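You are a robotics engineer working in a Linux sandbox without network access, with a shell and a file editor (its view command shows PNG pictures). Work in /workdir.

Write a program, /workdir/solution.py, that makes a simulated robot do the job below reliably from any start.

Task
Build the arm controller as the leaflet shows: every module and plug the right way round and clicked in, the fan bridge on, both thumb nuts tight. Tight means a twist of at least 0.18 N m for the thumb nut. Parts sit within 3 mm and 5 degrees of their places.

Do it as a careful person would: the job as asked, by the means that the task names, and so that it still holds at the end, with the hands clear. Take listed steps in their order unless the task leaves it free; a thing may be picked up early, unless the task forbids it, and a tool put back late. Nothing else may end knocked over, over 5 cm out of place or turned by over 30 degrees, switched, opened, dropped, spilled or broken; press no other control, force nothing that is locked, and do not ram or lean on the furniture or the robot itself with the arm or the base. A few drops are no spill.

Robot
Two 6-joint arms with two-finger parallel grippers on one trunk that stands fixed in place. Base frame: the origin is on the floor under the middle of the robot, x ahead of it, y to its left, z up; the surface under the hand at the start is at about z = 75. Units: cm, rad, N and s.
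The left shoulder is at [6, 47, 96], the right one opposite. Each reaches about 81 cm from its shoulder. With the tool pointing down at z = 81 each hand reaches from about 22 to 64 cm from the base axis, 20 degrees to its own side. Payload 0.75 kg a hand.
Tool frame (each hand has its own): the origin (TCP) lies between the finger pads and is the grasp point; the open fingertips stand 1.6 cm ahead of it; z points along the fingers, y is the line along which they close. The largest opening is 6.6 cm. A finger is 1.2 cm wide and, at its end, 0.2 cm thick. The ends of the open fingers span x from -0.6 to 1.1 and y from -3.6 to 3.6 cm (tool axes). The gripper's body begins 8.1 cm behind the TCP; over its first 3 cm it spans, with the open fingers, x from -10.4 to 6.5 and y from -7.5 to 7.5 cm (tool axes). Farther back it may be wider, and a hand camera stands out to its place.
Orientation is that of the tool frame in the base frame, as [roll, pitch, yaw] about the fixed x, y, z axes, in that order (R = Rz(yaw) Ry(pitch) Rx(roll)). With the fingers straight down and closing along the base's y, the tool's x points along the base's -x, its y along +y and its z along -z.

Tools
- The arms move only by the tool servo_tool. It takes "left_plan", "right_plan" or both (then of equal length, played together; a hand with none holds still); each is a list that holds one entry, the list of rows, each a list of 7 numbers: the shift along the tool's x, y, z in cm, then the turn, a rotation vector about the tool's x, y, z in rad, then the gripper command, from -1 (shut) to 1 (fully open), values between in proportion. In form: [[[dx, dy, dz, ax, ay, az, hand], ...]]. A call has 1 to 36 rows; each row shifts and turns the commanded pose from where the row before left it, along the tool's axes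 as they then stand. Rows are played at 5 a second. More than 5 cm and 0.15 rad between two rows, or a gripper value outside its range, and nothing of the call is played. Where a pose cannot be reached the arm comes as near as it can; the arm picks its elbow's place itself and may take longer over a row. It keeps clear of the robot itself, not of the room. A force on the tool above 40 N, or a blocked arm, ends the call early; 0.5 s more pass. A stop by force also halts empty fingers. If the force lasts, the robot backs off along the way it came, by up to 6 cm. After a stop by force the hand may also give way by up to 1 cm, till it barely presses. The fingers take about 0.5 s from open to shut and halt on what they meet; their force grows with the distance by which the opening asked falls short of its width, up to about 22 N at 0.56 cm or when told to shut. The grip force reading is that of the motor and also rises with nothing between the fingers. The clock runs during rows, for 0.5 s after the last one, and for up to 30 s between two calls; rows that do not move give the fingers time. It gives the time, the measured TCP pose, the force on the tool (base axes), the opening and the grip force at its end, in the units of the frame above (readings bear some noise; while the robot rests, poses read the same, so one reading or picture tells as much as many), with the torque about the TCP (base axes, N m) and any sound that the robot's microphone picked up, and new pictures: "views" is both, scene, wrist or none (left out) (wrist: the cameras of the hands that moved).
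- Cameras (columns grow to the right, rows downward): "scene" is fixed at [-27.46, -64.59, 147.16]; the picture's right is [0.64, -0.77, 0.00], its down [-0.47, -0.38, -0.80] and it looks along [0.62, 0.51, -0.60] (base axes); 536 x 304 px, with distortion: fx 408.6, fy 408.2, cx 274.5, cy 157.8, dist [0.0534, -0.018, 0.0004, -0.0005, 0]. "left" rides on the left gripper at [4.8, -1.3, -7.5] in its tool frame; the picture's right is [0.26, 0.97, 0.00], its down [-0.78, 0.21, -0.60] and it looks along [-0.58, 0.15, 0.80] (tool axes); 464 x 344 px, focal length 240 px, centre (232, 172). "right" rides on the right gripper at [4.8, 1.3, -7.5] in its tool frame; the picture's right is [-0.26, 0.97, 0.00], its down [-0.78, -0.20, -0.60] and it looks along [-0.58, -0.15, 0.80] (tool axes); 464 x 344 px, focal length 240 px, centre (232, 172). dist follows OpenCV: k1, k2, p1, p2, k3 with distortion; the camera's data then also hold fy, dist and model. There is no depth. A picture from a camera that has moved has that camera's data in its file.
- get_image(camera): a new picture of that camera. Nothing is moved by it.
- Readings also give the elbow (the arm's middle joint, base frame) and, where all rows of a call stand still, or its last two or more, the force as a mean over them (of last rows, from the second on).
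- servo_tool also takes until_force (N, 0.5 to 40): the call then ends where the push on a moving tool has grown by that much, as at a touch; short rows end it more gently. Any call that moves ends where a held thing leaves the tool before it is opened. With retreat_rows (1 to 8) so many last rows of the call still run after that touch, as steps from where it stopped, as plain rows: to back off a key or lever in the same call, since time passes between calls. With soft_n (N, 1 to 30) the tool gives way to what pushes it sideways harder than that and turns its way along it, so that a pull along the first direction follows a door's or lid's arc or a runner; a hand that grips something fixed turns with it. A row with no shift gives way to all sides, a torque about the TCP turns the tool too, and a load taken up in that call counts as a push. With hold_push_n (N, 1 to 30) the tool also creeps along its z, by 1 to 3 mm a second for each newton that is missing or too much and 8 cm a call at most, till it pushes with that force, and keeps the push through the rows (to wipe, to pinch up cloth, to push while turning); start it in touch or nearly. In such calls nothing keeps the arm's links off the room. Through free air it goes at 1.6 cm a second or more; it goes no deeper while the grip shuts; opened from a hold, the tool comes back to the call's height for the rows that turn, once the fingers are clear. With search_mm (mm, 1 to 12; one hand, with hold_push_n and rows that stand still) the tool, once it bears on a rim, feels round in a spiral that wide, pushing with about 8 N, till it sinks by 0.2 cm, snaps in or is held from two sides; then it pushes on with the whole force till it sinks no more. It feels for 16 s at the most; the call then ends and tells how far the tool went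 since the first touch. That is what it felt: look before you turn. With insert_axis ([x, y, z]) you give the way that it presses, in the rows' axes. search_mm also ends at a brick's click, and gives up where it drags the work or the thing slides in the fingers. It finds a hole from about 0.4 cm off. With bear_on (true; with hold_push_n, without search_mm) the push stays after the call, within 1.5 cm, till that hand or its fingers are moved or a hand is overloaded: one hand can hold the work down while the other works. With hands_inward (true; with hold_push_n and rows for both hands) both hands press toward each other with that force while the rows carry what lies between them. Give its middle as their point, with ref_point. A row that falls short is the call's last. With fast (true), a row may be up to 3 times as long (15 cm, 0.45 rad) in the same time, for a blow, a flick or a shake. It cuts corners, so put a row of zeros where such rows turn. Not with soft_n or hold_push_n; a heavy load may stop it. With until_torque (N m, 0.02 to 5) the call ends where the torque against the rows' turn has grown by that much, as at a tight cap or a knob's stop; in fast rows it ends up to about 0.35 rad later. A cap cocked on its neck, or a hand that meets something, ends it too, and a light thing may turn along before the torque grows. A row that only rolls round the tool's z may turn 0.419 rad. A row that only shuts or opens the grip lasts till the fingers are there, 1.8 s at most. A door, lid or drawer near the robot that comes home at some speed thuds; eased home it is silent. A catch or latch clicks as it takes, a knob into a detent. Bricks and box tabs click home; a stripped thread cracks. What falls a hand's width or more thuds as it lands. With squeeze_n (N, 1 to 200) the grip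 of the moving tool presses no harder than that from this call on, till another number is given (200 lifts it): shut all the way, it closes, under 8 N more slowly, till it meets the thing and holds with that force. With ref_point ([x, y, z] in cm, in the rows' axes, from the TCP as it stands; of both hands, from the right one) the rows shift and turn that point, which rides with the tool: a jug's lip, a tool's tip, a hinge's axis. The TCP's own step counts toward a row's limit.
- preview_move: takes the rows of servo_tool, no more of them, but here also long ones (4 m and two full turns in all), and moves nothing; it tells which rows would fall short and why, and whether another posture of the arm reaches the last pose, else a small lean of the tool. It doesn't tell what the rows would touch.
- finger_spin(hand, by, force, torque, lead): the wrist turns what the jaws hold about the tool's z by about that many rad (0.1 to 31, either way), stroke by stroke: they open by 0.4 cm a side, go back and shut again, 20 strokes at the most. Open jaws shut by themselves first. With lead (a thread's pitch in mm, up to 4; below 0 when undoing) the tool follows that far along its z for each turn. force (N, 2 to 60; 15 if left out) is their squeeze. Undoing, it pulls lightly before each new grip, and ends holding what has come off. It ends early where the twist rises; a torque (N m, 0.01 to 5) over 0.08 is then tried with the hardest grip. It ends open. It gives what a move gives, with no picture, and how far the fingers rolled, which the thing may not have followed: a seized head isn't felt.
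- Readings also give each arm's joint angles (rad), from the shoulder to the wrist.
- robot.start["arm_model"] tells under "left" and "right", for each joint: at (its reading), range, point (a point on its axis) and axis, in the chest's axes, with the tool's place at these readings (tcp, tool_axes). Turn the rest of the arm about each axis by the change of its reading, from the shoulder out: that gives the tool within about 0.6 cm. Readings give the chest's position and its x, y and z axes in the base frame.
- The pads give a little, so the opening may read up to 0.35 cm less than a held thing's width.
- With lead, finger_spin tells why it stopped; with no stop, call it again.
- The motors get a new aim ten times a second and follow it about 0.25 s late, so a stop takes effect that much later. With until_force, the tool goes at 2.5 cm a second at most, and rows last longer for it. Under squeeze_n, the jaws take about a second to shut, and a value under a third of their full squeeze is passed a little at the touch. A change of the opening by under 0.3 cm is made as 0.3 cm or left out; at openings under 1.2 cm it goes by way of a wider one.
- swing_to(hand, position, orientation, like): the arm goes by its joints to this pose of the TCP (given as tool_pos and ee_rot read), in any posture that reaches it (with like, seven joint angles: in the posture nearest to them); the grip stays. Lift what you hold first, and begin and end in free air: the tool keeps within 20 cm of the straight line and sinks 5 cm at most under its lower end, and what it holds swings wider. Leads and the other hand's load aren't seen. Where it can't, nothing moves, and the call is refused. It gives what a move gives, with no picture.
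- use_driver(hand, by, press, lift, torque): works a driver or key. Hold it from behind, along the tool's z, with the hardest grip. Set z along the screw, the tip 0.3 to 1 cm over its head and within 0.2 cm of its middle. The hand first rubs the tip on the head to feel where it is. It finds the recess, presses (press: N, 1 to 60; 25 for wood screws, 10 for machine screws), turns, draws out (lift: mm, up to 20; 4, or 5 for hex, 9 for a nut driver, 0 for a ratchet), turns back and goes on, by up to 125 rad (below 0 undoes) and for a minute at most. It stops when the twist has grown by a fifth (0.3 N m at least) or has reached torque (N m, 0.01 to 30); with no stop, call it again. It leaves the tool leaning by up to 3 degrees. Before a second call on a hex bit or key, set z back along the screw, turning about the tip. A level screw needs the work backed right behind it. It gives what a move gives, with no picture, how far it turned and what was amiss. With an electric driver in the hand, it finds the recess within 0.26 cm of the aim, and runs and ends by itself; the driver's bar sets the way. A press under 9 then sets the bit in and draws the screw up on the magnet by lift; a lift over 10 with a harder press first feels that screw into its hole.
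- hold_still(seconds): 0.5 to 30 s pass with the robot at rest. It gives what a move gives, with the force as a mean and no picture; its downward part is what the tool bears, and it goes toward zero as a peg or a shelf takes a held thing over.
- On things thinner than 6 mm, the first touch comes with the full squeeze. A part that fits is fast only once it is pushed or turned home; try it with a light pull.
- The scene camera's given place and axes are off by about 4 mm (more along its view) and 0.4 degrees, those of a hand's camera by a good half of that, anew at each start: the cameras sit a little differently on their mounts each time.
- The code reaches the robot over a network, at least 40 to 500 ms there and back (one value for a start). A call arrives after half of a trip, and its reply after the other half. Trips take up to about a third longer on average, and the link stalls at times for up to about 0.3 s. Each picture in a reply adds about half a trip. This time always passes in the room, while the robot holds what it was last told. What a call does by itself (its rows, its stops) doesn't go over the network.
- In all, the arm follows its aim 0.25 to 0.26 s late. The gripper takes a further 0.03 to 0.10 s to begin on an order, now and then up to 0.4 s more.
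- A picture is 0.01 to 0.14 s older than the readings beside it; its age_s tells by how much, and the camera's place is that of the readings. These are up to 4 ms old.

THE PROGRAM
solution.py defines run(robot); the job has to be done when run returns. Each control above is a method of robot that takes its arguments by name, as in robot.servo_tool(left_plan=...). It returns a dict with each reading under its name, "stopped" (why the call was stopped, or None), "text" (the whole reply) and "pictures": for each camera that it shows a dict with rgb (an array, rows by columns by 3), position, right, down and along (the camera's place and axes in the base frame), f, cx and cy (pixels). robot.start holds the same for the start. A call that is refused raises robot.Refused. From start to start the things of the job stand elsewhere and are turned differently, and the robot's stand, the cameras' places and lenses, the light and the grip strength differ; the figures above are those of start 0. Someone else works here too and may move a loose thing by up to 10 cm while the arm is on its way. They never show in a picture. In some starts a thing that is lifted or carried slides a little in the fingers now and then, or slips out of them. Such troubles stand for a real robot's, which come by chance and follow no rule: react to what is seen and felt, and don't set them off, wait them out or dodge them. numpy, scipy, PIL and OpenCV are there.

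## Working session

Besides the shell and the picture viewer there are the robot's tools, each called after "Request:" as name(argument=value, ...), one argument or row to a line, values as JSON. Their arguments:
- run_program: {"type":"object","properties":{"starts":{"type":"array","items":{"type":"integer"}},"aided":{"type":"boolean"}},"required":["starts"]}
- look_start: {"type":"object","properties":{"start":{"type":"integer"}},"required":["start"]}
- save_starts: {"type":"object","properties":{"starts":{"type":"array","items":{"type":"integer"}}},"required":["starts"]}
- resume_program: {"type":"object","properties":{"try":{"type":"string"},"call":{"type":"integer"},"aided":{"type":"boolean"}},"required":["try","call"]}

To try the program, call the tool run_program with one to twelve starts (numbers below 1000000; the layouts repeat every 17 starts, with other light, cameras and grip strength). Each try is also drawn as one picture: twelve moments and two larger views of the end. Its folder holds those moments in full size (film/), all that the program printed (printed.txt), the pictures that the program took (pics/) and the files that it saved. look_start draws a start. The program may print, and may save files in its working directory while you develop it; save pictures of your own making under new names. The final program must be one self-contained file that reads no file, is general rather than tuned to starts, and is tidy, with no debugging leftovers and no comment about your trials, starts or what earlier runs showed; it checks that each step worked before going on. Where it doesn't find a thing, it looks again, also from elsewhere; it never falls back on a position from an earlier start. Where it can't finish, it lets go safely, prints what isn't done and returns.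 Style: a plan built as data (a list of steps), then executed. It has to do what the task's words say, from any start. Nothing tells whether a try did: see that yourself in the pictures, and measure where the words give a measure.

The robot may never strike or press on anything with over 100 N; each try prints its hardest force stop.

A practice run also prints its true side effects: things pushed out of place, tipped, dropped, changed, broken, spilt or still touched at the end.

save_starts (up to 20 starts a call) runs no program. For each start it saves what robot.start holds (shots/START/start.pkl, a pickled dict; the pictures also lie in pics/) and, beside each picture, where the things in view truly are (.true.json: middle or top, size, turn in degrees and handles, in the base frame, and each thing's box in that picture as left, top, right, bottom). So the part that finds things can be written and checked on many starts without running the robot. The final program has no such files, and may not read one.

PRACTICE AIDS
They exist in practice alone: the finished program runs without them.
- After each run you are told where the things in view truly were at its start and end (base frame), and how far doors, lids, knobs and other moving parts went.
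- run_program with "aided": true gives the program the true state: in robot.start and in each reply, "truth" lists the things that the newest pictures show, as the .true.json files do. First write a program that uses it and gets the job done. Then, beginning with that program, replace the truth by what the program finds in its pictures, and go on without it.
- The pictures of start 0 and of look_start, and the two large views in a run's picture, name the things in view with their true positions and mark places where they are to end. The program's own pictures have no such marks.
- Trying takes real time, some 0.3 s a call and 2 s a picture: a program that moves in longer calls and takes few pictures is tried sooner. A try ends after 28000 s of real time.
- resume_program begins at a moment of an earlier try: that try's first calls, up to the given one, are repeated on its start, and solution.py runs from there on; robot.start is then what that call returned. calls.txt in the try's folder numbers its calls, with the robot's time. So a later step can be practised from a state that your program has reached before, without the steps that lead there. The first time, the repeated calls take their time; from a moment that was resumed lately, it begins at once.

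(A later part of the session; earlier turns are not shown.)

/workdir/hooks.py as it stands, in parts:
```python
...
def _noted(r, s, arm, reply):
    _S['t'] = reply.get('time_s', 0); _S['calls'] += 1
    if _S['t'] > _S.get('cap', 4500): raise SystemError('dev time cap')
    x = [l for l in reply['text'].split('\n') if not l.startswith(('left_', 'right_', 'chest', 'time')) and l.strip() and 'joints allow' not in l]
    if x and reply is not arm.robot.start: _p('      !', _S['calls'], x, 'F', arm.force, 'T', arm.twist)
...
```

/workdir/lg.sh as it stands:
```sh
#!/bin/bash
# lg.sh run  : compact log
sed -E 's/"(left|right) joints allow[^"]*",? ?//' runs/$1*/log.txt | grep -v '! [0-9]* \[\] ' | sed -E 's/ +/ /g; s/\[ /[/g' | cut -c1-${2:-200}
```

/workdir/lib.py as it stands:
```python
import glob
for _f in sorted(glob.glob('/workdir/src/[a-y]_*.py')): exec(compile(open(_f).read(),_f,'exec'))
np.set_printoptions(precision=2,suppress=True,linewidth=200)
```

```bash
cd /workdir && ./lg.sh 031_start4 170 | grep -v -E "look [0-9]+ (left|right) board" | grep -A75 "TEST DROP regulator"
```

```text
## TEST DROP regulator 9/14 at [4.57 -5.97 6.75]
 ! 111 ['head pan, tilt: [0.302, 0.827]'] F [-6.74 -6.94 0.35] T -0.03
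 ! 112 ['head pan, tilt: [0.302, 0.827]'] F [-1.62 -1.74 0.6 ] T 0.05
## setback: the regulator slipped out of the fingers
 ! 113 ['head pan, tilt: [0.302, 0.827]'] F [-0.34 -0.48 0.76] T 0.01
 ! 114 ['head pan, tilt: [0.302, 0.827]'] F [-2.4 -2.4 -2. ] T -0.01
 ! 115 ['head pan, tilt: [0.302, 0.827]'] F [3.9 4.6 -2.6] T 0.0
 ! 116 ['head pan, tilt: [0.302, 0.827]'] F [1.14 1.29 -1.88] T 0.06
 ! 117 ['head pan, tilt: [0.302, 0.827]'] F [-4.96 -6.17 -1.09] T 0.01
 hunches [('white driver', np.float32(0.51), [68.4, 4.3, 76.1]), ('white driver', np.float32(0.48), [68.1, 2.9, 76.1])]
 ! 118 ['head pan, tilt: [0.302, 0.827]'] F [0.08 0.3 -2.11] T 0.01
 ! 119 ['head pan, tilt: [0.302, 0.827]'] F [6.2 1.5 3.4] T 0.02
 ! 120 ['head pan, tilt: [0.302, 0.827]'] F [-3.2 3.9 -3. ] T -0.03
 ! 121 ['head pan, tilt: [0.302, 0.827]'] F [-4.31 4.94 -1.69] T 0.0
 ! 122 ['head pan, tilt: [0.302, 0.827]'] F [4.39 -3.03 0.21] T -0.02
 hunches [('regulator', np.float32(0.48), [49.1, 4.9, 77.1])]
 ! 123 ['head pan, tilt: [0.302, 0.827]'] F [-1.8 2.7 1.4] T -0.01
 ! 124 ['head pan, tilt: [0.302, 0.827]'] F [-5.55 6.18 0.56] T 0.01
 ! 125 ['head pan, tilt: [0.302, 0.827]'] F [4.1 -5.4 -0.5] T 0.03
 settle regulator 3 0.57 (array([49.89, 3.7 , 76.59]), array([-0.28, 0.08, -0.96]))
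 route regulator 44.1 left spot [51.04 22.79] up [-0.28 0.08 -0.96] 1.2s
pick regulator left across [0. 1. -0.] tilt -0.30 at [49.98 3.96 77.5 ] call 125
 ! 126 ['head pan, tilt: [0.302, 0.827]'] F [1.7 -0.8 -3.3] T -0.02
 ! 127 ['head pan, tilt: [0.302, 0.827]'] F [0.5 0.1 -2.9] T -0.01
 ! 128 ['head pan, tilt: [0.302, 0.827]'] F [0.9 0.3 2. ] T -0.02
 ! 129 ['head pan, tilt: [0.302, 0.827]'] F [-3.4 3.7 1.5] T 0.02
 follow regulator 0.53 1.00 [-0.9 0.6 0. 1.9 -0.5 6.7]
 ! 130 ['head pan, tilt: [0.302, 0.827]'] F [-20.8 17.7 6.2] T 0.03
 ! 131 ['left hand out of reach, approached as far as the arm can: row 3 (row 3: joint 2 at its end (1 is at the shoulder); short by 1.0 cm and 0.017 rad)', 'head pan, ti
 follow regulator 0.50 0.99 [0.3 0.4 -0.4 0.3 -0.1 1. ]
 ! 132 ['head pan, tilt: [0.302, 0.827]'] F [-12.3 9.1 5.3] T 0.03
 ! 133 ['left hand out of reach, approached as far as the arm can: row 1 (row 1: joint 2 at its end (1 is at the shoulder); short by 0.5 cm and 0.017 rad)', 'head pan, ti
 ! 134 ['head pan, tilt: [0.302, 0.827]'] F [-6.3 5.5 4.4] T -0.01
 ! 135 ['left hand out of reach, approached as far as the arm can: row 1 (row 1: joint 2 at its end (1 is at the shoulder); short by 0.4 cm and 0.0 rad)', 'head pan, tilt
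 ! 136 ['head pan, tilt: [0.302, 0.827]'] F [-17.2 14.7 4.3] T 0.02
 ! 137 ['left hand out of reach, approached as far as the arm can: row 1 (row 1: joint 2 at its end (1 is at the shoulder); short by 0.4 cm and 0.0 rad)', 'head pan, tilt
 ! 138 ['head pan, tilt: [0.302, 0.827]'] F [-10.9 9.2 6.2] T -0.03
 ! 139 ['head pan, tilt: [0.302, 0.827]'] F [-14. 10.8 6. ] T -0.04
 ! 140 ['head pan, tilt: [0.302, 0.827]'] F [-7.8 6.8 5.8] T 0.01
 ! 141 ['head pan, tilt: [0.302, 0.827]'] F [-10.1 8.1 5.5] T 0.01
 ! 142 ['head pan, tilt: [0.302, 0.827]'] F [-10.7 8.7 5.1] T -0.07
 ! 143 ['head pan, tilt: [0.302, 0.827]'] F [-7. 6. 4.9] T -0.04
 ! 144 ['head pan, tilt: [0.302, 0.827]'] F [-2.7 3.9 9.7] T -0.07
 ease 13 steps, left 0.83 [0.5 0.4] F [-2.7 3.9 9.7]
## setback: the fingers do not get down beside the regulator
 ! 145 ['head pan, tilt: [0.302, 0.827]'] F [12.15 -9.05 10.01] T -0.04
 ! 146 ['head pan, tilt: [0.302, 0.827]'] F [-0.3 0.8 -2.4] T 0.04
 ! 147 ['head pan, tilt: [0.302, 0.827]'] F [10.5 -8.3 -0.8] T -0.07
 ! 148 ['head pan, tilt: [0.302, 0.827]'] F [4.4 -5.9 0.1] T -0.03
 ! 149 ['head pan, tilt: [0.302, 0.827]'] F [1.4 -3.4 -2.3] T 0.0
 ! 150 ['head pan, tilt: [0.302, 0.827]'] F [0.9 -0.5 -3. ] T 0.0
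 ! 151 ['head pan, tilt: [0.302, 0.827]'] F [3.25 -3.87 -1.08] T -0.01
 ! 152 ['head pan, tilt: [0.302, 0.827]'] F [0.4 -3.1 1.7] T 0.0
 settle regulator 3 0.64 (array([49.71, 3.81, 76.64]), array([0.01, 0. , -1. ]))
 route regulator 45.8 left spot [51.24 22.48] up [0.01 0. -1. ] 1.7s
pick regulator left across [-1. -0. -0.] tilt -0.30 at [49.72 3.82 77.59] call 152
 ! 153 ['head pan, tilt: [0.302, 0.827]'] F [-0.1 -0.3 1.9] T -0.02
 ! 154 ['head pan, tilt: [0.302, 0.827]'] F [-5.6 5.4 0.8] T 0.0
 ! 155 ['head pan, tilt: [0.302, 0.827]'] F [-4.4 6.3 1.1] T -0.02
 ! 156 ['head pan, tilt: [0.302, 0.827]'] F [-0.4 0.3 0.5] T -0.02
 follow regulator 0.75 0.98 [-1. 0.2 -0.1 -0. -0. 1.3]
 ! 157 ['head pan, tilt: [0.302, 0.827]'] F [-1. 0.2 2.4] T 0.02
 ! 158 ['head pan, tilt: [0.302, 0.827]'] F [1. -1.4 1.3] T 0.06
 follow regulator 0.78 0.97 [-0. 0.1 -0.5 0. -0. 0.1]
 ! 159 ['head pan, tilt: [0.302, 0.827]'] F [-0.8 0.1 1.4] T -0.01
 ! 160 ['head pan, tilt: [0.302, 0.827]'] F [0.6 0.1 0.6] T 0.01
 ! 161 ['head pan, tilt: [0.302, 0.827]'] F [-1.9 1.4 1.5] T 0.0
 ! 162 ['head pan, tilt: [0.302, 0.827]'] F [-2.5 1.9 1.5] T -0.03
 ! 163 ['head pan, tilt: [0.302, 0.827]'] F [-2.3 1.6 1.2] T -0.06
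 ! 164 ['head pan, tilt: [0.302, 0.827]'] F [-2. 1.7 2.3] T 0.0
 ! 165 ['head pan, tilt: [0.302, 0.827]'] F [-3.7 3.3 4. ] T -0.02
 ! 166 ['head pan, tilt: [0.302, 0.827]'] F [-5.6 6.8 5.9] T -0.04
 ! 167 ['head pan, tilt: [0.302, 0.827]'] F [-3.3 4. 7.8] T -0.03
 ease 9 steps, left 0.45 [2.4 0.1] F [-3.3 4. 7.8]
## setback: the fingers do not get down beside the regulator
 ! 168 ['head pan, tilt: [0.302, 0.827]'] F [-2.21 1.64 5.58] T -0.01
```

```bash
cd /workdir && sed -i "s/and 'joints allow' not in l\]/and 'joints allow' not in l and 'head pan' not in l]/" hooks.py && cat > lg.sh <<'E'
#!/bin/bash
# lg.sh run  : compact log
sed -E 's/"(left|right) joints allow[^"]*",? ?//; s/,? ?.head pan, tilt: [^]]*\].//' runs/$1/log.txt | grep -v '! [0-9]* \[\] ' | sed -E 's/ +/ /g; s/\[ /[/g; s/np.float32//g; s/array//g' | cut -c1-${2:-200}
E
for x in 025_start6:471 025_start6:673 025_start6:820 027_start6:449 028_start0:85 028_start5:740; do echo "--- $x"; ./lg.sh ${x%:*} 150 | grep -B4 -A3 "! ${x#*:} "; done
```

```text
--- 025_start6:471
 look 69 left board 0.44 [0.8 -0.9 -0.2 -0.2 -0.1 -0.2] sd [0.1 0.3 0.4]
 follow thumb nut 0.71 1.00 [-0.5 0.4 -0.1 0. 0. 1.3]
 ease 8 steps, left -0.00 [-0.9 0.7] F [-2.8 3. 0.9]
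 holds w 2.42 [-0. -1. 0.1 -1.2 0. -0. ]
 ! 471 ['stopped in row 7 (left hand): the held thing left the tool; the commanded pose is now the measured one'] F [-1.9 1. -0.9] T -0.04
## setback: the thumb nut slipped out of the fingers
 look 70 left board 0.74 [-0.3 -0.4 -0.4 0. -0.2 -0.1] sd [0.4 0.5 0.3]
 look 71 left board 0.80 [-0.2 1. -0.9 -0.1 -0.2 0. ] sd [0.5 0.4 0.4]
--- 025_start6:673
 look 124 left board 0.64 [0.2 -0.7 -0.1 0. -0. 0. ] sd [0.3 0.3 0.3]
 follow thumb nut 0.60 1.00 [-0.1 0. 0. 0. 0. -0.2]
 ease 8 steps, left 0.06 [-1. 2.4] F [-1.9 1.8 1.5]
 holds w 2.48 [0. -2.4 -0.6 -0.3 0. -0. ]
 ! 673 ['stopped in row 6 (left hand): the held thing left the tool; the commanded pose is now the measured one'] F [-0.6 -0.7 -2.4] T 0.02
## setback: the thumb nut slipped out of the fingers
 look 125 left board 0.68 [0.1 -0.3 0.2 -0.1 -0. -0. ] sd [0.4 0.4 0.3]
 look 126 left board 0.70 [0.2 0. -0.7 0. -0.1 0.1] sd [0.4 0.4 0.4]
--- 025_start6:820
 look 171 left board 0.17 [0.1 -0.1 0. 0. 0. -0. ] sd [0.4 0.5 0.5]
 follow thumb nut 0.69 1.00 [0. -0. 0.1 0. -0. -3.3]
 ease 6 steps, left -0.02 [-0.8 2.9] F [-0.6 1.1 1.5]
 holds w 2.42 [1. -0. 0.2 0. -0.4 0. ]
 ! 820 ['stopped in row 6 (left hand): the held thing left the tool; the commanded pose is now the measured one'] F [-2. 2.5 0.6] T 0.02
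## setback: the thumb nut slipped out of the fingers
## not done: the first thumb nut, the second thumb nut
--- 027_start6:449
 follow thumb nut 0.59 1.00 [-0. 0.2 -0.1 -0. 0. -2.4]
 ease 9 steps, left 0.03 [-0.2 -0.9] F [1.6 2.7 0.1]
 withdraw 4 steps worst 3.0
 holds w 2.44 [0. 0.9 -0.3 0.2 -0. -0. ]
 ! 449 ['stopped in row 6 (right hand): the held thing left the tool; the commanded pose is now the measured one'] F [1.5 2. -3.2] T 0.02
## setback 10 the thumb nut slipped out of the fingers
 ! 450 ['right hand out of reach, approached as far as the arm can: row 16 (row 16: the arm is stretched; short by 0.5 cm and 0.0 rad)'] F [-1.2 -2.3 
 look 53 right board 0.71 [-0. 1.1 -0.2 -0.2 -0.1 -0.1] sd [0.5 0.5 0.6]
--- 028_start0:85
 follow regulator 0.55 0.98 [-0.2 1.6 0.5 0. 0. -1.5]
 ease 9 steps, left 0.05 [0.8 0.4] F [-4.3 -4. 1.9]
 withdraw 5 steps worst 2.1
 holds w 2.10 [0. -0.5 -0.5 -0.1 0. -0. ]
 ! 85 ['stopped in row 4 (right hand): the held thing left the tool; the commanded pose is now the measured one'] F [0.9 0.9 -2. ] T -0.03
## setback: the regulator slipped out of the fingers
 look 17 right board 0.80 [-0. 0.4 -0.4 -0.2 0.1 -0. ] sd [0.6 0.6 0.3]
 found regulator [97. -141. 0. 0. 0. -3.7]
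--- 028_start5:740
 follow thumb nut 0.68 1.00 [-0.6 -0.5 0. 0. -0. -0.8]
 ease 8 steps, left 0.07 [-0.6 0.3] F [-2.4 2.7 1.4]
 withdraw 4 steps worst 3.4
 holds w 2.47 [0.2 0.2 -0.7 0.1 -0.1 -0. ]
 ! 740 ['stopped in row 5 (left hand): the held thing left the tool; the commanded pose is now the measured one'] F [0.3 0.5 -2.7] T 0.03
## setback: the thumb nut slipped out of the fingers
 look 112 left board 0.77 [0.3 -0. -0.1 0. 0. 0.1] sd [0.4 0.5 0.3]
 look 113 left board 0.77 [0.5 -0.1 0.2 0.1 0. 0. ] sd [0.5 0.4 0.5]
```

```bash
cd /workdir && ./lg.sh 031_start24 150 | grep -v -E "look [0-9]+ (left|right) board|withdraw|carried" | grep -A60 "TEST DROP yellow"
```

```text
## TEST DROP yellow driver 13/17 at [-2.01 4.81 6.76]
## setback: the yellow driver slipped out of the fingers
 found yellow driver [-8.6 32.5 28.5 73.1 76.1 66.9]
 hunches [('yellow driver', (0.56), [35.6, 19.9, 78.0]), ('white driver', (0.49), [21.6, 34.6, 76.1])]
 settle yellow driver 3 0.68 (([34.65, 19.59, 78. ]), ([-0.01, 0.99, -0.13]))
 route yellow driver 17.6 left spot [40.67 28.42] up [0. 0.53 0.85] 0.3s
pick yellow driver left across [1. -0. 0.] tilt 0.30 at [33.57 19.51 78.14] call 256
 follow yellow driver 0.63 0.88 [-0.5 0.1 -0.1 -0. 0.5 -0.1]
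 follow yellow driver 0.65 0.88 [0.1 0.1 -0.4 -0. -0.1 0. ]
 ease 9 steps, left -0.01 [-0.1 -0.4] F [-2.6 2. 1.7]
 holds w 2.08 [0. 0. 0.1 -0.5 -0. -0. ]
 in hand [-0.1 -0.1 -0.7 -0.7 -0.5 0.1] | 0.77 [0.7 0.2 -0.3] 0.78 [0.4 0.9 -0.3] 0.78 [0.7 0. -1.1]
 ease 14 steps, left -0.03 [-0.6 -0.2] F [-2.8 1.4 8.5]
 settle yellow driver 3 0.66 (([39.08, 28.41, 76.25]), ([-0. , 0.99, -0.13]))
 route yellow driver 25.0 left spot [41.1 31.56] up [-0. 0.99 -0.13] 0.5s
pick yellow driver left across [1. 0. 0.] tilt 0.00 at [40.17 28.4 76.39] call 308
 follow yellow driver 0.74 0.91 [0.3 -0.1 0.4 -0. 0.1 -0. ]
 follow yellow driver 0.75 0.91 [-0. -0.1 0.3 0. -0.1 0. ]
 ease 13 steps, left -0.01 [0.3 -0.8] F [1.3 -0.9 1.2]
 holds w 2.09 [-0. 0.2 0.3 0. -0. 0. ]
 in hand [-0.2 0. 0.8 0.1 0.8 -0.2] | 0.70 [-0.5 0.2 0.1] 0.71 [-1.3 1.7 -0. ] 0.71 [-1.2 1.7 0.3]
 ease 14 steps, left -0.15 [-0.4 -0.1] F [-6.2 2.7 10.2]
 settle yellow driver 2 0.71 (([40.18, 31.52, 76.27]), ([-0.02, 0.99, -0.12]))
 route yellow driver 13.3 left spot [40.57 31.53] up [0. 0.51 0.86] 0.3s
pick yellow driver left across [1. 0. 0.] tilt 0.30 at [41.27 31.52 76.4 ] call 364
 follow yellow driver 0.66 0.88 [-0.1 -0. 0.1 0. -1.2 0.1]
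 follow yellow driver 0.61 0.88 [-0. 0. 0.2 0. -0.1 0. ]
 ease 12 steps, left -0.12 [-0.4 -0.6] F [-0.3 -0.4 2.2]
 holds w 2.08 [0. 1.1 -0.5 0.2 0. -0. ]
 in hand [-0.3 1.2 -0.9 0.2 0.7 0.1] | 0.83 [0.4 0. 0. ] 0.83 [0.4 -0.1 0.1] 0.83 [0.5 -0.1 0.3]
 ease 12 steps, left -0.11 [1.7 -1. ] F [5.5 -1.8 8.5]
 settle yellow driver 2 0.73 (([39.12, 31.37, 76.29]), ([-0.02, 0.99, -0.12]))
 route yellow driver 12.9 left spot [40.55 31.54] up [0. 0.51 0.86] 0.3s
pick yellow driver left across [1. 0. 0.] tilt 0.30 at [40.21 31.39 76.42] call 417
 follow yellow driver 0.66 0.89 [-0.5 -0. -0.2 0. -1.2 0.1]
 follow yellow driver 0.60 0.89 [-0.1 0. 0.5 0. 0.1 -0. ]
 ease 12 steps, left -0.09 [0.4 -1.3] F [1.9 -0.5 1.8]
 holds w 2.10 [0. 1. 0.3 0.2 0. -0. ]
 in hand [-0.2 1. 0.2 0.3 0.2 0.1] | 0.86 [0.1 0. 0.1] 0.86 [0.1 0.1 0.2] 0.86 [0. 0.3 0.4]
 ease 12 steps, left -0.08 [-1. 1.1] F [-6. 1.7 9.8]
 settle yellow driver 2 0.72 (([38.73, 31.56, 76.27]), ([-0.02, 0.99, -0.13]))
 route yellow driver 13.6 left spot [40.55 31.53] up [-0. 0.52 0.85] 0.3s
pick yellow driver left across [1. 0. 0.] tilt 0.30 at [39.82 31.59 76.41] call 471
 follow yellow driver 0.67 0.88 [-0.4 -0.1 -0.3 0. -0.9 0.1]
 follow yellow driver 0.62 0.89 [0.1 0. 0.5 0. -0. 0. ]
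 ease 13 steps, left -0.05 [-0.1 0.1] F [-0.8 0.2 1.5]
 holds w 2.09 [0. 0.6 -0.1 0.5 0. -0. ]
 in hand [-0.4 0.5 -0.1 0.5 0.7 0.2] | 0.85 [-0. 0.1 -0. ] 0.85 [-0.1 0.4 0. ] 0.85 [-0.1 0.2 0. ]
 ease 12 steps, left -0.07 [0.4 -0.1] F [0. 0.5 7.9]
 settle yellow driver 2 0.73 (([38.9 , 31.5 , 76.25]), ([-0.01, 0.99, -0.13]))
 route yellow driver 13.6 left spot [40.54 31.53] up [0. 0.52 0.85] 0.3s
pick yellow driver left across [1. 0. 0.] tilt 0.30 at [40. 31.51 76.39] call 525
 follow yellow driver 0.65 0.88 [-0.3 -0. 0. 0. -0.7 0.1]
 follow yellow driver 0.61 0.88 [-0.1 -0. 0.3 0. 0.1 -0. ]
 ease 13 steps, left -0.04 [-0.6 -1.1] F [0.5 -0.9 0.9]
 holds w 2.10 [-0. 0.3 -0.7 0.2 0. -0. ]
 in hand [-0.2 0.3 -0.1 0.2 0.3 0.1] | 0.86 [-0.5 -0.1 0. ] 0.87 [-0.4 -0.4 -0. ] 0.87 [-0.3 -0.6 -0.1]
 ease 14 steps, left -0.10 [0.9 -0.7] F [-1.8 2. 8.5]
 settle yellow driver 2 0.72 (([39. , 31.39, 76.25]), ([-0.03, 0.99, -0.13]))
 route yellow driver 14.4 left spot [40.53 31.52] up [0. 0.52 0.85] 0.3s
pick yellow driver left across [1. -0. -0.] tilt 0.30 at [40.09 31.42 76.39] call 581
```

```bash
cd /workdir && ./lg.sh 031_start22 150 | grep -v -E "look [0-9]+ (left|right) board|withdraw|carried" | grep -A60 "TEST DROP terminal"
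```

```text
## TEST DROP terminal plug 4/9 at [-2.58 -9.39 4.82]
## setback: the terminal plug slipped out of the fingers
 found terminal plug [-51.7 21. 22.3 179.6 1.5 -3.9]
 hunches [('terminal plug', (0.61), [22.8, -2.4, 76.5])]
 settle terminal plug 3 0.51 (([23.06, 12.8 , 78.17]), ([0.01, 0.02, 1. ]))
 route terminal plug 1.1 left 0.1s
 route terminal plug 13.9 right 0.1s
pick terminal plug left across [-0. -1. 0.] tilt 0.13 at [23.08 12.82 77.07] call 465
 follow terminal plug 0.48 1.00 [6.8 -1.4 -0.1 -0. -0. -1.6]
 follow terminal plug 0.37 0.99 [0.8 0.1 -0. -0. 0. -0. ]
 ease 12 steps, left 0.05 [1.9 -2.6] F [0.7 -1.6 0.7]
## setback: the fingers missed the terminal plug
 found terminal plug [-47.9 -106.8 7.5 72.8 -68.2 73.5]
 settle terminal plug 3 0.62 (([23.27, -2.31, 76.09]), ([1. , 0.01, 0.01]))
 route terminal plug 21.2 left spot [23.79 -5.42] up [1. 0.01 0.01] 0.6s
 route terminal plug 14.2 right 0.1s
pick terminal plug right across [-0. -1. 0.] tilt 0.12 at [23.16 -11.05 75.41] call 492
 follow terminal plug 0.47 1.00 [-1. 4. 0.1 0. -0. 0.2]
 follow terminal plug 0.32 1.00 LOST
 LIES OTHERWISE
 found terminal plug [-46.9 -205.4 -0. -0. -0. -0.3]
 settle terminal plug 2 0.78 (([22.98, -11.02, 76.53]), ([0.02, 0.02, 1. ]))
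 route terminal plug 21.2 right spot [23.67 -5.48] up [1. 0.01 0.01] 0.6s
 route terminal plug 14.5 right 0.1s
pick terminal plug right across [-0. -1. 0.] tilt 0.02 at [23. -11. 75.42] call 503
 follow terminal plug 0.55 1.00 [0.8 0.5 -0. -0. -0. -0.9]
 follow terminal plug 0.47 1.00 [-0. -0.2 -0.1 -0. -0. -0. ]
 ease 7 steps, left 0.05 [-0.5 -0.8] F [-1.5 -2.2 1.5]
 holds w 2.09 [0.6 -0. -0.5 0. -0.5 0. ]
 in hand [0.5 -0. -0.4 0. -0.7 0.2] | 0.74 [-0.1 -0.1 0.2] 0.74 [0.1 -0.5 0.3] 0.75 [-0. -0.1 1.2]
 in hand [0.6 -0. -0.5 0. -0.7 0.3] | 0.72 [-0. -0. 0.2] 0.72 [0.1 -0.3 0.3] 0.73 [-0.2 0.4 2.1]
 ease 13 steps, left 0.16 [0.9 0.6] F [-0.3 -3. 7.6]
 ! 543 ['heard: snap'] F [-1.05 -1.23 20.73] T 0.01
 press 3 steps click F [-1.05 -1.23 20.73] moved [0. -0. -1.6]
 inspect terminal plug 0.77 1.00 [0.2 0.1 0.2 0.1 0.1 0.3]
== plug_in ('terminal plug', 'outer terminal') t 911
 route terminal plug 21.4 right spot [23.68 -5.42] up [1. 0.01 0.01] 0.6s
pick terminal plug right across [-0. 0. -1.] tilt 0.00 at [23.11 -1.16 76.1 ] call 555
 follow terminal plug 0.65 0.96 [0. -0.2 -0.3 -0.3 -0. -0. ]
 follow terminal plug 0.68 0.96 [-0.1 0.6 0.1 -0.5 -0. -0. ]
 ease 9 steps, left -0.01 [-0.7 -0.2] F [-0.6 -0.1 1.7]
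 holds w 2.09 [0.1 -0.7 0. 0. 0. 0.2]
 in hand [0.1 -0.6 0.5 -0.1 -0.1 0.2] | 0.36 [0.1 -0. -0.1] 0.35 [0.5 -0.7 -0.1] 0.39 [0.5 -1.1 -4. ]
 ease 14 steps, left 0.02 [-0.3 0.5] F [0. 1.8 7.2]
 settle terminal plug 2 0.75 (([25.14, -5.24, 76.12]), ([1. , 0.02, -0.03]))
 route terminal plug 16.3 right spot [36.24 -8.49] up [0.43 0. 0.9 ] 0.4s
pick terminal plug right across [0. -1. 0.] tilt 0.30 at [24.04 -5.3 76.16] call 600
 follow terminal plug 0.49 0.97 [0. 0.8 -0.3 0.4 0. -0. ]
 follow terminal plug 0.34 0.97 [0. 0.2 -0.3 0.8 0. -0. ]
 ease 9 steps, left 0.07 [0.1 0.9] F [-1.1 -1.7 1.8]
 holds w 2.12 [-0.7 -0. -0.2 -0. 0.1 0. ]
 in hand [1.2 -0.6 6.9 -0.9 0. -0.2] | 0.08 [-0.5 -0.1 -0. ] 0.78 [-6.3 -3.7 0. ] 0.78 [-3.5 -3.7 15. ]
 ease 18 steps, left -0.03 [0.6 2.2] F [-5.2 -5.3 8.3]
 settle terminal plug 2 0.75 (([38.16, -8.23, 76.13]), ([1. , 0.02, -0.04]))
 route terminal plug 15.7 right spot [36.22 -8.49] up [0.44 0. 0.9 ] 0.3s
pick terminal plug right across [0. -1. 0.] tilt 0.30 at [37.06 -8.22 76.18] call 654
 follow terminal plug 0.61 0.97 [0. 1.6 0.8 0.5 0. -0. ]
 follow terminal plug 0.42 0.97 [-0. -1.2 -0.6 0.3 0. -0. ]
 ease 9 steps, left -0.17 [-0.1 -0.1] F [1. 0.9 1.4]
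 holds w 2.09 [1.7 -0. 0. 0. 0.1 0. ]
 in hand [1.9 0.2 0.5 0.1 -0.1 0.1] | 0.72 [-0.4 -0.3 0.2] 0.78 [-0.5 -1.4 0.1] 0.78 [1.1 -2.8 4.3]
```

```bash
cd /workdir && ./lg.sh 031_start14 190 | grep -v -E "look [0-9]+ (left|right) board|withdraw|carried" | grep -A70 "TEST DROP white"
```

```text
## TEST DROP white driver 6/13 at [-3.07 5.2 6.86]
 ! 349 ['heard: thud, thud'] F [-1.39 1.22 0.21] T -0.02
 ! 350 ['heard: thud'] F [-0.89 1.16 0.43] T -0.02
## setback: the white driver slipped out of the fingers
 hunches [('white driver', (0.56), [56.8, 15.0, 76.1]), ('processor', (0.55), [58.1, 27.0, 75.9]), ('white driver', (0.5), [23.6, 37.8, 75.9]), ('white driver', (0.48), [23.6, 40.8, 75.9])]
 settle white driver 3 0.27 (([57.52, 14.7 , 75.82]), ([-0.04, 1. , 0.05]))
 found white driver [179.1 92.2 -4. 0. -0. -90.8]
 settle white driver 3 0.35 (([50.16, 28.59, 76.11]), ([-0., 0., 1.]))
 hunches [('regulator', (0.75), [34.4, 18.8, 79.9])]
 hunches [('processor', (0.58), [58.5, 24.3, 75.9])]
 hunches [('processor', (0.67), [58.6, 27.3, 75.9])]
 hunches [('yellow driver', (0.57), [30.0, 23.1, 80.5])]
 hunches [('white driver', (0.57), [20.1, 17.5, 76.1])]
 settle white driver 3 0.18 (([18.97, 17.78, 76.12]), ([1. , -0.01, -0.04]))
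 found white driver [-121.6 -182.6 -4. 0. 0. -91.1]
 settle white driver 2 0.40 (([19.77, 0.92, 76.09]), ([-0., 0., 1.]))
 route white driver 25.4 left 0.0s
pick white driver left across [-0. -1. 0.] tilt -0.00 at [19.77 0.92 74.99] call 387
 ! 388 ["left hand out of reach, approached as far as the arm can: row 26 (row 26: the arm would meet the robot's body; short by 2.3 cm and 0.0 rad)"] F [0.3 -0.9 1.1] T 0.02
 ! 389 ["left hand out of reach, approached as far as the arm can: row 2 (row 2: the arm would meet the robot's body; short by 0.4 cm and 0.0 rad)"] F [0.7 0. 2.7] T 0.01
 ! 390 ["left hand out of reach, approached as far as the arm can: row 1 (row 1: the arm would meet the robot's body; short by 0.7 cm and 0.0 rad)"] F [0.6 -1.3 1.8] T 0.0
 ! 391 ["left hand out of reach, approached as far as the arm can: row 1 (row 1: the arm would meet the robot's body; short by 0.7 cm and 0.0 rad)"] F [0.8 -1. 1.1] T -0.02
 follow white driver 0.38 1.00 [5.7 1.5 -0. 0. 0. -4.3]
 ! 392 ["left hand out of reach, approached as far as the arm can: row 1 (row 1: the arm would meet the robot's body; short by 0.8 cm and 0.017 rad)"] F [0.6 -0.3 2. ] T -0.01
 ! 393 ["left hand out of reach, approached as far as the arm can: row 1 (row 1: the arm would meet the robot's body; short by 1.0 cm and 0.017 rad)"] F [0.3 -0.1 1.6] T 0.01
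 ! 394 ["left hand out of reach, approached as far as the arm can: row 1 (row 1: the arm would meet the robot's body; short by 1.0 cm and 0.017 rad)"] F [-0.1 -0.5 0.7] T 0.0
 follow white driver 0.40 1.00 [0.3 0. 0. 0. 0. -0.2]
 ! 403 ["left hand out of reach, approached as far as the arm can: row 1 (row 1: the arm would meet the robot's body; short by 0.3 cm and 0.0 rad)"] F [-0.9 4.6 0. ] T -0.02
 ! 405 ["left hand out of reach, approached as far as the arm can: row 1 (row 1: the arm would meet the robot's body; short by 0.3 cm and 0.0 rad)"] F [-2.4 3.7 0.5] T 0.0
 ! 408 ["left hand out of reach, approached as far as the arm can: row 1 (row 1: the arm would meet the robot's body; short by 0.3 cm and 0.0 rad)"] F [-0.8 3. 1.3] T -0.02
 ! 412 ["left hand out of reach, approached as far as the arm can: row 1 (row 1: the arm would meet the robot's body; short by 0.3 cm and 0.0 rad)"] F [-0.2 3.8 0.6] T 0.01
 ! 414 ["left hand out of reach, approached as far as the arm can: row 1 (row 1: the arm would meet the robot's body; short by 0.3 cm and 0.0 rad)"] F [-0.3 1.2 1.5] T -0.04
 ! 417 ["left hand out of reach, approached as far as the arm can: row 1 (row 1: the arm would meet the robot's body; short by 0.3 cm and 0.0 rad)"] F [-0.2 1.3 0. ] T -0.02
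 ! 418 ["left hand out of reach, approached as far as the arm can: row 1 (row 1: the arm would meet the robot's body; short by 0.3 cm and 0.0 rad)"] F [-0.3 2.1 0.8] T -0.02
 ! 424 ["left hand out of reach, approached as far as the arm can: row 1 (row 1: the arm would meet the robot's body; short by 0.3 cm and 0.0 rad)"] F [-0.8 1.2 0.6] T 0.01
 ! 425 ["left hand out of reach, approached as far as the arm can: row 1 (row 1: the arm would meet the robot's body; short by 0.3 cm and 0.0 rad)"] F [-0.2 0.9 0.6] T -0.01
 ! 426 ["left hand out of reach, approached as far as the arm can: row 1 (row 1: the arm would meet the robot's body; short by 0.3 cm and 0.0 rad)"] F [-1. 0.8 -0.2] T -0.02
 ! 431 ["left hand out of reach, approached as far as the arm can: row 1 (row 1: the arm would meet the robot's body; short by 0.3 cm and 0.0 rad)"] F [-0.7 1.1 0.8] T 0.02
 ! 434 ["left hand out of reach, approached as far as the arm can: row 1 (row 1: the arm would meet the robot's body; short by 0.3 cm and 0.0 rad)"] F [-0.9 1.8 0.6] T -0.02
 ! 436 ["left hand out of reach, approached as far as the arm can: row 1 (row 1: the arm would meet the robot's body; short by 0.3 cm and 0.0 rad)"] F [-1. 0.4 -0.1] T 0.02
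 ! 438 ["left hand out of reach, approached as far as the arm can: row 1 (row 1: the arm would meet the robot's body; short by 0.3 cm and 0.0 rad)"] F [-0.8 1.7 0.3] T 0.0
 ! 440 ["left hand out of reach, approached as far as the arm can: row 1 (row 1: the arm would meet the robot's body; short by 0.3 cm and 0.0 rad)"] F [-0.2 0.5 0.8] T 0.02
 ease 46 steps, left 4.49 [1.5 -1. ] F [-0.2 0.5 0.8]
## setback: the fingers do not get down beside the white driver
 settle white driver 2 0.42 (([19.2 , 0.93, 75.89]), ([-0.02, -1. , -0.05]))
 route white driver 45.8 left spot [42.36 4.87] up [-0.02 -1. -0.05] 0.5s
pick white driver left across [0. -0. 1.] tilt 0.00 at [20.3 0.88 75.95] call 444
 ! 445 ["left hand out of reach, approached as far as the arm can: row 33 (row 33: the arm would meet the robot's body; short by 0.6 cm and 0.0 rad)"] F [0.1 0.1 1.1] T -0.01
 ! 446 ["left hand out of reach, approached as far as the arm can: row 1 (row 1: the arm would meet the robot's body; short by 0.9 cm and 0.0 rad)"] F [0.2 0.2 1.8] T 0.04
 ! 447 ["left hand out of reach, approached as far as the arm can: row 1 (row 1: the arm would meet the robot's body; short by 1.0 cm and 0.0 rad)"] F [0.3 -0.8 2.2] T 0.0
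 ! 448 ["left hand out of reach, approached as far as the arm can: row 1 (row 1: the arm would meet the robot's body; short by 1.0 cm and 0.0 rad)"] F [0.3 -0.1 2.2] T 0.02
 follow white driver 0.45 0.87 [0.7 0.1 -1.4 -0. -2. -0.1]
 ! 449 ["left hand out of reach, approached as far as the arm can: row 1 (row 1: the arm would meet the robot's body; short by 0.8 cm and 0.0 rad)"] F [-0.9 0. 1.6] T 0.01
 ! 450 ["left hand out of reach, approached as far as the arm can: row 1 (row 1: the arm would meet the robot's body; short by 0.9 cm and 0.0 rad)"] F [-0.4 0. 0.1] T 0.02
 ! 451 ["left hand out of reach, approached as far as the arm can: row 1 (row 1: the arm would meet the robot's body; short by 0.9 cm and 0.0 rad)"] F [-0.4 -0.2 0.5] T 0.01
 follow white driver 0.45 0.86 [1.2 -0. -0. -0. -0.2 -0. ]
 ! 467 ["left hand out of reach, approached as far as the arm can: row 2 (row 2: the arm would meet the robot's body; short by 0.3 cm and 0.017 rad)"] F [-1.4 -1.3 0.7] T -0.01
 ease 46 steps, left 7.52 [-4.5 -2.4] F [0.6 -1.2 1.4]
## setback: the fingers do not get down beside the white driver
 settle white driver 2 0.46 (([20.51, 0.86, 75.9 ]), ([-0.05, 1. , -0.03]))
 route white driver 16.7 left spot [40.77 1.92] up [0. 0.43 0.9 ] 0.2s
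pick white driver left across [1. 0. 0.] tilt 0.30 at [19.41 0.82 75.94] call 502
 follow white driver 0.40 0.87 [0.1 -0. -3. 0.1 -2.1 0.1]
 follow white driver 0.41 0.88 [1.4 0.2 2.7 -0. 0.6 -0. ]
 ease 12 steps, left -0.02 [-0.5 0.3] F [-0.4 0.7 1. ]
## setback: the fingers missed the white driver
 found white driver [-80.3 -160.6 4.6 68.3 -66.6 -68.5]
 hunches [('white driver', (0.6), [23.0, -0.8, 75.9])]
 settle white driver 3 0.38 (([23.49, 3.94, 75.9 ]), ([0.03, 1. , 0.06]))
 hunches [('white driver', (0.57), [48.9, 8.9, 75.9]), ('white driver', (0.54), [46.4, 4.5, 76.1]), ('white driver', (0.46), [23.4, -1.3, 75.9])]
 settle white driver 3 0.16 (([48.08, 8.78, 76.15]), ([-1. , -0.01, 0. ]))
```

```bash
cd /workdir && ./lg.sh 031_start16 170 | grep -v -E "look [0-9]+ (left|right) board|withdraw|carried|out of reach|hunches" | grep -A42 "TEST DROP regu"; echo; ./lg.sh 031_start17 170 | grep -v -E "look [0-9]+ (left|right) board|withdraw|carried|out of reach|hunches" | head -70
```

```text
## TEST DROP regulator 6/12 at [5.59 -6.8 5.4 ]
## setback: the regulator slipped out of the fingers
 settle regulator 3 0.60 (([51.05, -1.51, 76.48]), ([-0.98, 0.06, 0.21]))
 route regulator 25.4 right spot [31.28 -1.87] up [-0.98 0.06 0.21] 0.8s
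pick regulator right across [0. -1. 0.] tilt 0.30 at [50.13 -1.43 76.27] call 106
 follow regulator 0.37 0.89 [-0.2 -0.1 -0.1 2.5 -0.2 -0.5]
 follow regulator 0.31 0.89 LOST
 LIES OTHERWISE
 settle regulator 2 0.31 (([69.53, -3.77, 75.94]), ([-0., -0., 1.]))
 settle regulator 3 0.32 (([52.06, 4.19, 77.9 ]), ([-1. , -0.01, -0.04]))
 found regulator [65.4 -63.5 11.5 9.2 89.2 -12.3]
 settle regulator 3 0.51 (([51.06, -1.58, 76.48]), ([-0.97, 0.05, 0.23]))
 route regulator 24.1 right spot [31.35 -1.87] up [-0.97 0.05 0.23] 0.8s
pick regulator right across [0. -1. -0.] tilt 0.30 at [50.13 -1.51 76.26] call 145
 follow regulator 0.34 0.89 [-0. 0.6 0.5 3.3 -0.2 -0.8]
 follow regulator 0.33 0.89 LOST
 LIES OTHERWISE
 settle regulator 3 0.48 (([50.97, -1.57, 76.44]), ([-0.99, 0.01, 0.12]))
 route regulator 29.7 right spot [31.34 -1.87] up [-0.99 0.01 0.12] 0.4s
pick regulator right across [-0. -1. -0.] tilt 0.30 at [50.03 -1.49 76.33] call 159
 follow regulator 0.18 0.86 LOST
 LIES OTHERWISE
 found regulator [62.3 -74.6 0. 0.7 -2.9 -89.3]
 settle regulator 3 0.48 (([50.97, -1.57, 76.45]), ([-0.99, 0.02, 0.13]))
 route regulator 28.9 right spot [31.35 -1.87] up [-0.99 0.02 0.13] 0.4s
pick regulator right across [0. -1. -0.] tilt 0.30 at [50.03 -1.51 76.32] call 180
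 follow regulator 0.22 0.87 LOST
 LIES OTHERWISE
 found regulator [63.8 -65.9 11.9 3.5 92.5 -0.8]
 settle regulator 3 0.48 (([51.04, -1.56, 76.49]), ([-0.98, 0.06, 0.21]))
 route regulator 24.1 right spot [31.34 -1.86] up [-0.98 0.06 0.21] 0.9s
pick regulator right across [-0. -1. -0.] tilt 0.30 at [50.11 -1.49 76.29] call 193
 follow regulator 0.32 0.88 LOST
 LIES OTHERWISE
 found regulator [64.5 -66.2 11.6 2.7 92.8 -1.4]
 settle regulator 3 0.48 (([51.02, -1.56, 76.46]), ([-0.98, 0.03, 0.18]))
 route regulator 24.3 right spot [31.34 -1.86] up [-0.98 0.03 0.18] 0.7s
pick regulator right across [-0. -1. -0.] tilt 0.30 at [50.09 -1.49 76.29] call 206
 follow regulator 0.31 0.88 LOST
 LIES OTHERWISE
 found regulator [63.3 -65.8 12.1 3.3 93.5 0. ]
 settle regulator 3 0.49 (([51.04, -1.55, 76.48]), ([-0.98, 0.07, 0.2 ]))
 route regulator 24.6 right spot [31.33 -1.86] up [-0.98 0.07 0.2 ] 0.7s

== look_over_kit () t 0
 found yellow driver [23.6 205.9 0. 0. 0. -2. ]
 found white driver [-41.5 135.8 -0. 0. -0. -0.1]
 found terminal plug [-47.1 -135.3 0. 0. 0. -0.2]
 found fan bridge [105.7 -0.1 0. -0. -0. 88.3]
 found thumb nut [25.1 -205.9 0. -0. -0. 2.3]
 found thumb nut [24.9 -135.2 0. -0. 0. 1.3]
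 found processor [88.6 180.6 -0. 0. -0. 0.3]
 found regulator [98.5 -140. 0. 0. 0. 0.6]
 found relay [99.4 -210.3 -0. -0. -0. -0.3]
 found terminal plug [-46.7 -204.9 0. -0. -0. -0.1]
 found red driver [23.4 135.3 -0. 0. -0. -0.5]
== plug_in ('processor', 'processor') t 53
 route processor 0.2 left 0.0s
pick processor left across [1. -0. 0.] tilt 0.00 at [46.63 23.21 75.4 ] call 12
 follow processor -0.29 1.00 LOST
 LIES OTHERWISE
 found processor [61.5 166.4 0. 0. -0. -6.1]
 settle processor 2 0.73 (([43.88, 21.63, 76.34]), ([0., 0., 1.]))
 route processor 0.2 left 0.0s
pick processor left across [1. -0. 0.] tilt 0.00 at [43.88 21.63 75.4 ] call 21
 follow processor 0.74 1.00 [-0. 0.6 -0. 0. -0. 0. ]
 follow processor 0.63 1.00 [0.1 -0.2 -0.1 0. 0. 0.6]
 ease 7 steps, left -0.04 [-0.4 -0.1] F [-3.3 2.1 1. ]
 holds w 1.89 [0. -0. 0.4 -0.6 0. 0. ]
 in hand [0.1 -0.2 0.4 -0.6 -0.2 -0.4] | 0.74 [-0.2 0. -0. ] 0.74 [-0.3 0.2 -0.1] 0.74 [-0.3 0.3 -0.2]
 in hand [0. -0.2 0.5 -0.8 -0.2 -0.4] | 0.73 [-0.2 -0.1 -0.2] 0.73 [-0.2 -0.1 -0.2] 0.73 [-0.2 0. -0.5]
 ease 8 steps, left 0.47 [0.3 -0.2] F [-1.3 3.3 7.9]
 in hand [0.1 -0.2 0.4 -0.6 -0.2 -0.3] | 0.73 [-0.2 0. -0. ] 0.72 [-0.3 0.2 -0.1] 0.73 [-0.3 0.2 -0.3]
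 in hand [0. -0.3 0.2 -0.7 -0.2 -0.2] | 0.74 [-0.2 0.1 -0.1] 0.73 [-0.4 0.5 -0.2] 0.73 [-0.5 0.7 -0.6]
 ease 14 steps, left 0.10 [0.2 -0.5] F [-3.7 4.6 8.6]
 ! 78 [, 'heard: snap'] F [-1.93 1.8 18.91] T 0.03
 press 2 steps click F [-1.93 1.8 18.91] moved [-0.2 0.5 -1.2]
 inspect processor 0.86 1.00 [-0.1 0.1 -0. 0.2 0.1 -0.1]
== plug_in ('regulator', 'regulator') t 181
 route regulator 2.7 right 0.0s
pick regulator right across [-1. 0. 0.] tilt -0.24 at [47.72 -8.8 75.4 ] call 89
 follow regulator 0.58 0.99 [1.9 -1.4 0.2 0. -0. -0.3]
 follow regulator 0.50 0.98 [-0.2 2.1 0.4 0. 0. -2.2]
 ease 7 steps, left 0.04 [-1.6 -0.8] F [-3.4 -2.7 1.9]
 holds w 1.29 [0. 0.9 -0.4 -0. 0. 0. ]
## TEST DROP regulator 9/12 at [3.82 -3.08 6.28]
## setback: the regulator slipped out of the fingers
 settle regulator 3 0.28 (([45.04, 1.3 , 76.32]), ([0., -0., 1.]))
 settle regulator 3 0.30 (([25.16, -4.42, 76.23]), ([1. , -0.01, -0.03]))
 settle regulator 3 0.41 (([39.09, 7.78, 78.61]), ([-0.04, -1. , -0.03]))
 route regulator 33.4 left spot [46.01 10.15] up [-0.04 -1. -0.03] 0.5s
pick regulator left across [-1. -0. -0.] tilt -0.00 at [38.14 7.78 78.64] call 144
 follow regulator 0.50 0.90 [-2. 0.2 -3.9 -0. -0.3 -0. ]
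 follow regulator 0.49 0.92 [0.1 0.1 -2. -0.1 -1.1 -0. ]
 ease 11 steps, left 0.06 [0.9 -0.6] F [-3.6 3.4 0.8]
 holds w 2.17 [-0. 0.6 -0.8 0.2 -0. -0. ]
 ! 166 [, 'heard: pop'] F [0.1 0.2 -2.5] T -0.01
 in hand [-0.1 0.6 -1. 0.1 -0.1 0. ] | 0.28 [0.1 -0. 0.1] 0.26 [2.1 -1.1 0.5] 0.27 [3. 0.8 6.7]
 ease 15 steps, left 0.22 [0.3 0. ] F [-0.6 1.9 7.5]
 settle regulator 3 0.19 (([47.68, 11.65, 76.49]), ([-0.07, 0.03, -1. ]))
 found regulator [-172.5 138.3 7.8 5.9 93. -2. ]
 settle regulator 2 0.29 (([22.95, 18.2 , 76.21]), ([-1. , 0.01, 0.05]))
 settle regulator 2 0.27 (([28.75, 22. , 76.18]), ([-1. , 0. , -0.1]))
 settle regulator 3 0.21 (([46.21, 13.06, 76.97]), ([0.01, -1. , 0.08]))
 settle regulator 3 0.32 (([45.15, 1.4 , 76.51]), ([1. , 0.06, -0.04]))
 settle regulator 3 0.22 (([32.61, -3.65, 77.31]), ([0. , -0.01, 1. ]))
 settle regulator 3 0.29 (([46.6 , 4.88, 78. ]), ([1. , -0. , -0.02]))
 settle regulator 2 0.36 (([63.49, -8.74, 75.96]), ([0., 0., 1.]))
 settle regulator 1 0.58 (([64. , -25.39, 76.16]), ([-1. , 0.02, 0.01]))
 route regulator 181.2 right spot [47.59 -1.17] up [-1. 0.02 0.01] 0.3s
pick regulator right across [0. -0. -1.] tilt 0.30 at [63.96 -26.34 76.15] call 253
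 follow regulator 0.36 0.82 [-0.1 -4.8 -5.2 -1.4 0. 0. ]
 follow regulator 0.48 0.83 [-0. -1.6 -1.7 0.1 0. -0. ]
 ease 14 steps, left -0.02 [0.3 -0.2] F [-5.5 -2.1 1.7]
```

```bash
cd /workdir && export OMP_NUM_THREADS=1; grep -c "head pan" runs/031*/log.txt runs/029_start0/log.txt; cat dev.py; ./lg.sh 031_start17 170 | grep -A22 "TEST DROP regu";  ./lg.sh 031_start16 170 | grep -A14 "TEST DROP regu"
```

```text
runs/031_start11/log.txt:0
runs/031_start14/log.txt:0
runs/031_start15/log.txt:0
runs/031_start16/log.txt:0
runs/031_start17/log.txt:376
runs/031_start20/log.txt:0
runs/031_start22/log.txt:0
runs/031_start24/log.txt:0
runs/031_start26/log.txt:0
runs/031_start4/log.txt:233
runs/029_start0/log.txt:0
from lib import *
import pickle,time,copy
def overlay(v,bodies,window=None,z=2,gamma=0.7):
    if window is None: window=(np.array([0,0]),v.size)
    im=cv2.resize((255*(v.crop(window)/255.)**gamma).astype(np.uint8),None,fx=z,fy=z,interpolation=cv2.INTER_CUBIC)
    w=View.__new__(View); w.__dict__.update(v.__dict__); w.focal=v.focal*z; w.centre=(v.centre+.5)*z-.5
    D=Drawing(w,bodies,(window[0]*z,window[1]*z),1); L=np.where(D.near>0,D.label,-1)
    e=np.zeros(L.shape,bool); e[1:]|=L[1:]!=L[:-1]; e[:,1:]|=L[:,1:]!=L[:,:-1]
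    im[e]=(im[e]*0.45+np.array([255,0,255])*0.55).astype(np.uint8)
    return im
def vec(T): v=to_vector(T); return np.r_[v[:3]*10,np.degrees(v[3:])]
def load(run):
    out=[]
    import glob
    files=[f for f in sorted(glob.glob(f'/workdir/runs/{run}/pics/*.png'),key=lambda f:int(f.split('/')[-1].split('_')[0])) if '/000_' not in f]
    for d,f in zip(pickle.load(open(f'/workdir/runs/{run}/log.pkl','rb')),files):
        if 'rgb' not in d: d['rgb']=cv2.imread(f)[...,::-1]
        v=View(dict(rgb=d['rgb'],f=d['f'],cx=d['c'][0]+.5,cy=d['c'][1]+.5),d['pose']); v.d=d; out.append(v)
    return out
## TEST DROP regulator 9/12 at [3.82 -3.08 6.28]
## setback: the regulator slipped out of the fingers
 look 24 right board 0.70 [-0.2 0. -0.4 -0.2 -0.1 -0.1] sd [0.4 0.4 0.2]
 hunches [('red driver', (0.83), [39.9, 18.3, 76.5]), ('processor', (0.52), [63.2, -9.9, 75.9]), ('terminal plug', (0.51), [39.7, 8.1, 78.2]), ('white driver', (0.47), [6
 look 25 right board 0.73 [-0.5 0.1 -0.3 -0.1 -0.1 0.1] sd [0.3 0.3 0.1]
 look 26 right board 0.76 [-0.3 -1.2 -0.9 -0.2 -0.4 0.1] sd [0.1 0.2 0.4]
 look 27 left board 0.77 [-0.4 -0.4 0.1 0.1 0.1 0. ] sd [0.1 0.1 0.2]
 settle regulator 3 0.28 (([45.04, 1.3 , 76.32]), ([0., -0., 1.]))
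 look 28 left board 0.68 [-0.5 0.5 -0. -0.1 0.1 -0.1] sd [0.3 0.4 0.3]
 hunches [('regulator', (0.61), [24.9, -3.0, 76.2]), ('regulator', (0.61), [24.9, -3.0, 76.2]), ('regulator', (0.52), [50.9, 0.6, 77.1]), ('processor', (0.49), [23.3, -3.
 look 29 left board 0.77 [0.2 -0.7 -0.2 0.1 -0.2 0. ] sd [0.6 0.7 0.6]
 look 30 left board 0.64 [0.2 0.8 -0.2 -0.1 0. 0. ] sd [0.5 0.4 0.6]
 look 31 left board 0.71 [0. -0.1 -0.5 -0.3 -0.1 -0.1] sd [0.4 0.2 0.5]
 settle regulator 3 0.30 (([25.16, -4.42, 76.23]), ([1. , -0.01, -0.03]))
 look 32 left board 0.72 [-0.3 0.3 0.4 -0. -0. -0.1] sd [0.6 0.6 0.3]
 look 33 left board 0.72 [0.2 0. -0.3 -0.1 0.1 -0.1] sd [0.5 0.4 0.5]
 hunches [('terminal plug', (0.61), [32.6, 2.9, 76.5]), ('regulator', (0.54), [38.4, 7.6, 78.8]), ('terminal plug', (0.52), [32.6, 7.3, 76.5]), ('white driver', (0.49), [
 look 34 left board 0.72 [0.2 -0.2 0.2 -0. -0.3 -0.1] sd [0.2 0.2 0.2]
 look 35 left board 0.72 [0.1 -0.3 0.3 -0.1 0.1 0. ] sd [0.2 0.3 0.2]
 look 36 left board 0.77 [-0.5 0.1 0.3 0.1 -0. 0. ] sd [0.1 0.2 0.2]
 settle regulator 3 0.41 (([39.09, 7.78, 78.61]), ([-0.04, -1. , -0.03]))
 route regulator 33.4 left spot [46.01 10.15] up [-0.04 -1. -0.03] 0.5s
pick regulator left across [-1. -0. -0.] tilt -0.00 at [38.14 7.78 78.64] call 144
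## TEST DROP regulator 6/12 at [5.59 -6.8 5.4 ]
## setback: the regulator slipped out of the fingers
 look 18 right board 0.68 [0.1 0.3 -0.2 0.1 -0. 0.1] sd [0.4 0.4 0.4]
 hunches [('regulator', (0.58), [50.1, -1.1, 77.1]), ('processor', (0.55), [68.8, 9.3, 75.9]), ('processor', (0.53), [68.9, -9.5, 75.9]), ('processor', (0.5), [69.0, -2.8
 look 19 right board 0.74 [-0.7 -0.1 -0.1 0.1 -0. -0. ] sd [0.3 0.2 0.2]
 look 20 right board 0.74 [-0.3 -0.9 -0.2 -0.2 -0.1 0. ] sd [0.2 0.2 0.4]
 look 21 left board 0.76 [-0.3 -0.4 -0. 0.1 0. -0.1] sd [0.2 0.2 0.2]
 settle regulator 3 0.60 (([51.05, -1.51, 76.48]), ([-0.98, 0.06, 0.21]))
 route regulator 25.4 right spot [31.28 -1.87] up [-0.98 0.06 0.21] 0.8s
pick regulator right across [0. -1. 0.] tilt 0.30 at [50.13 -1.43 76.27] call 106
 look 22 right board 0.66 [0.5 1.1 -0.2 -0.2 -0.2 -0. ] sd [0.2 0.2 0.3]
 follow regulator 0.37 0.89 [-0.2 -0.1 -0.1 2.5 -0.2 -0.5]
 look 23 right board 0.58 [0.7 0.6 -0.1 -0.1 -0.3 0.1] sd [0.1 0.1 0.2]
 follow regulator 0.31 0.89 LOST
 LIES OTHERWISE
```

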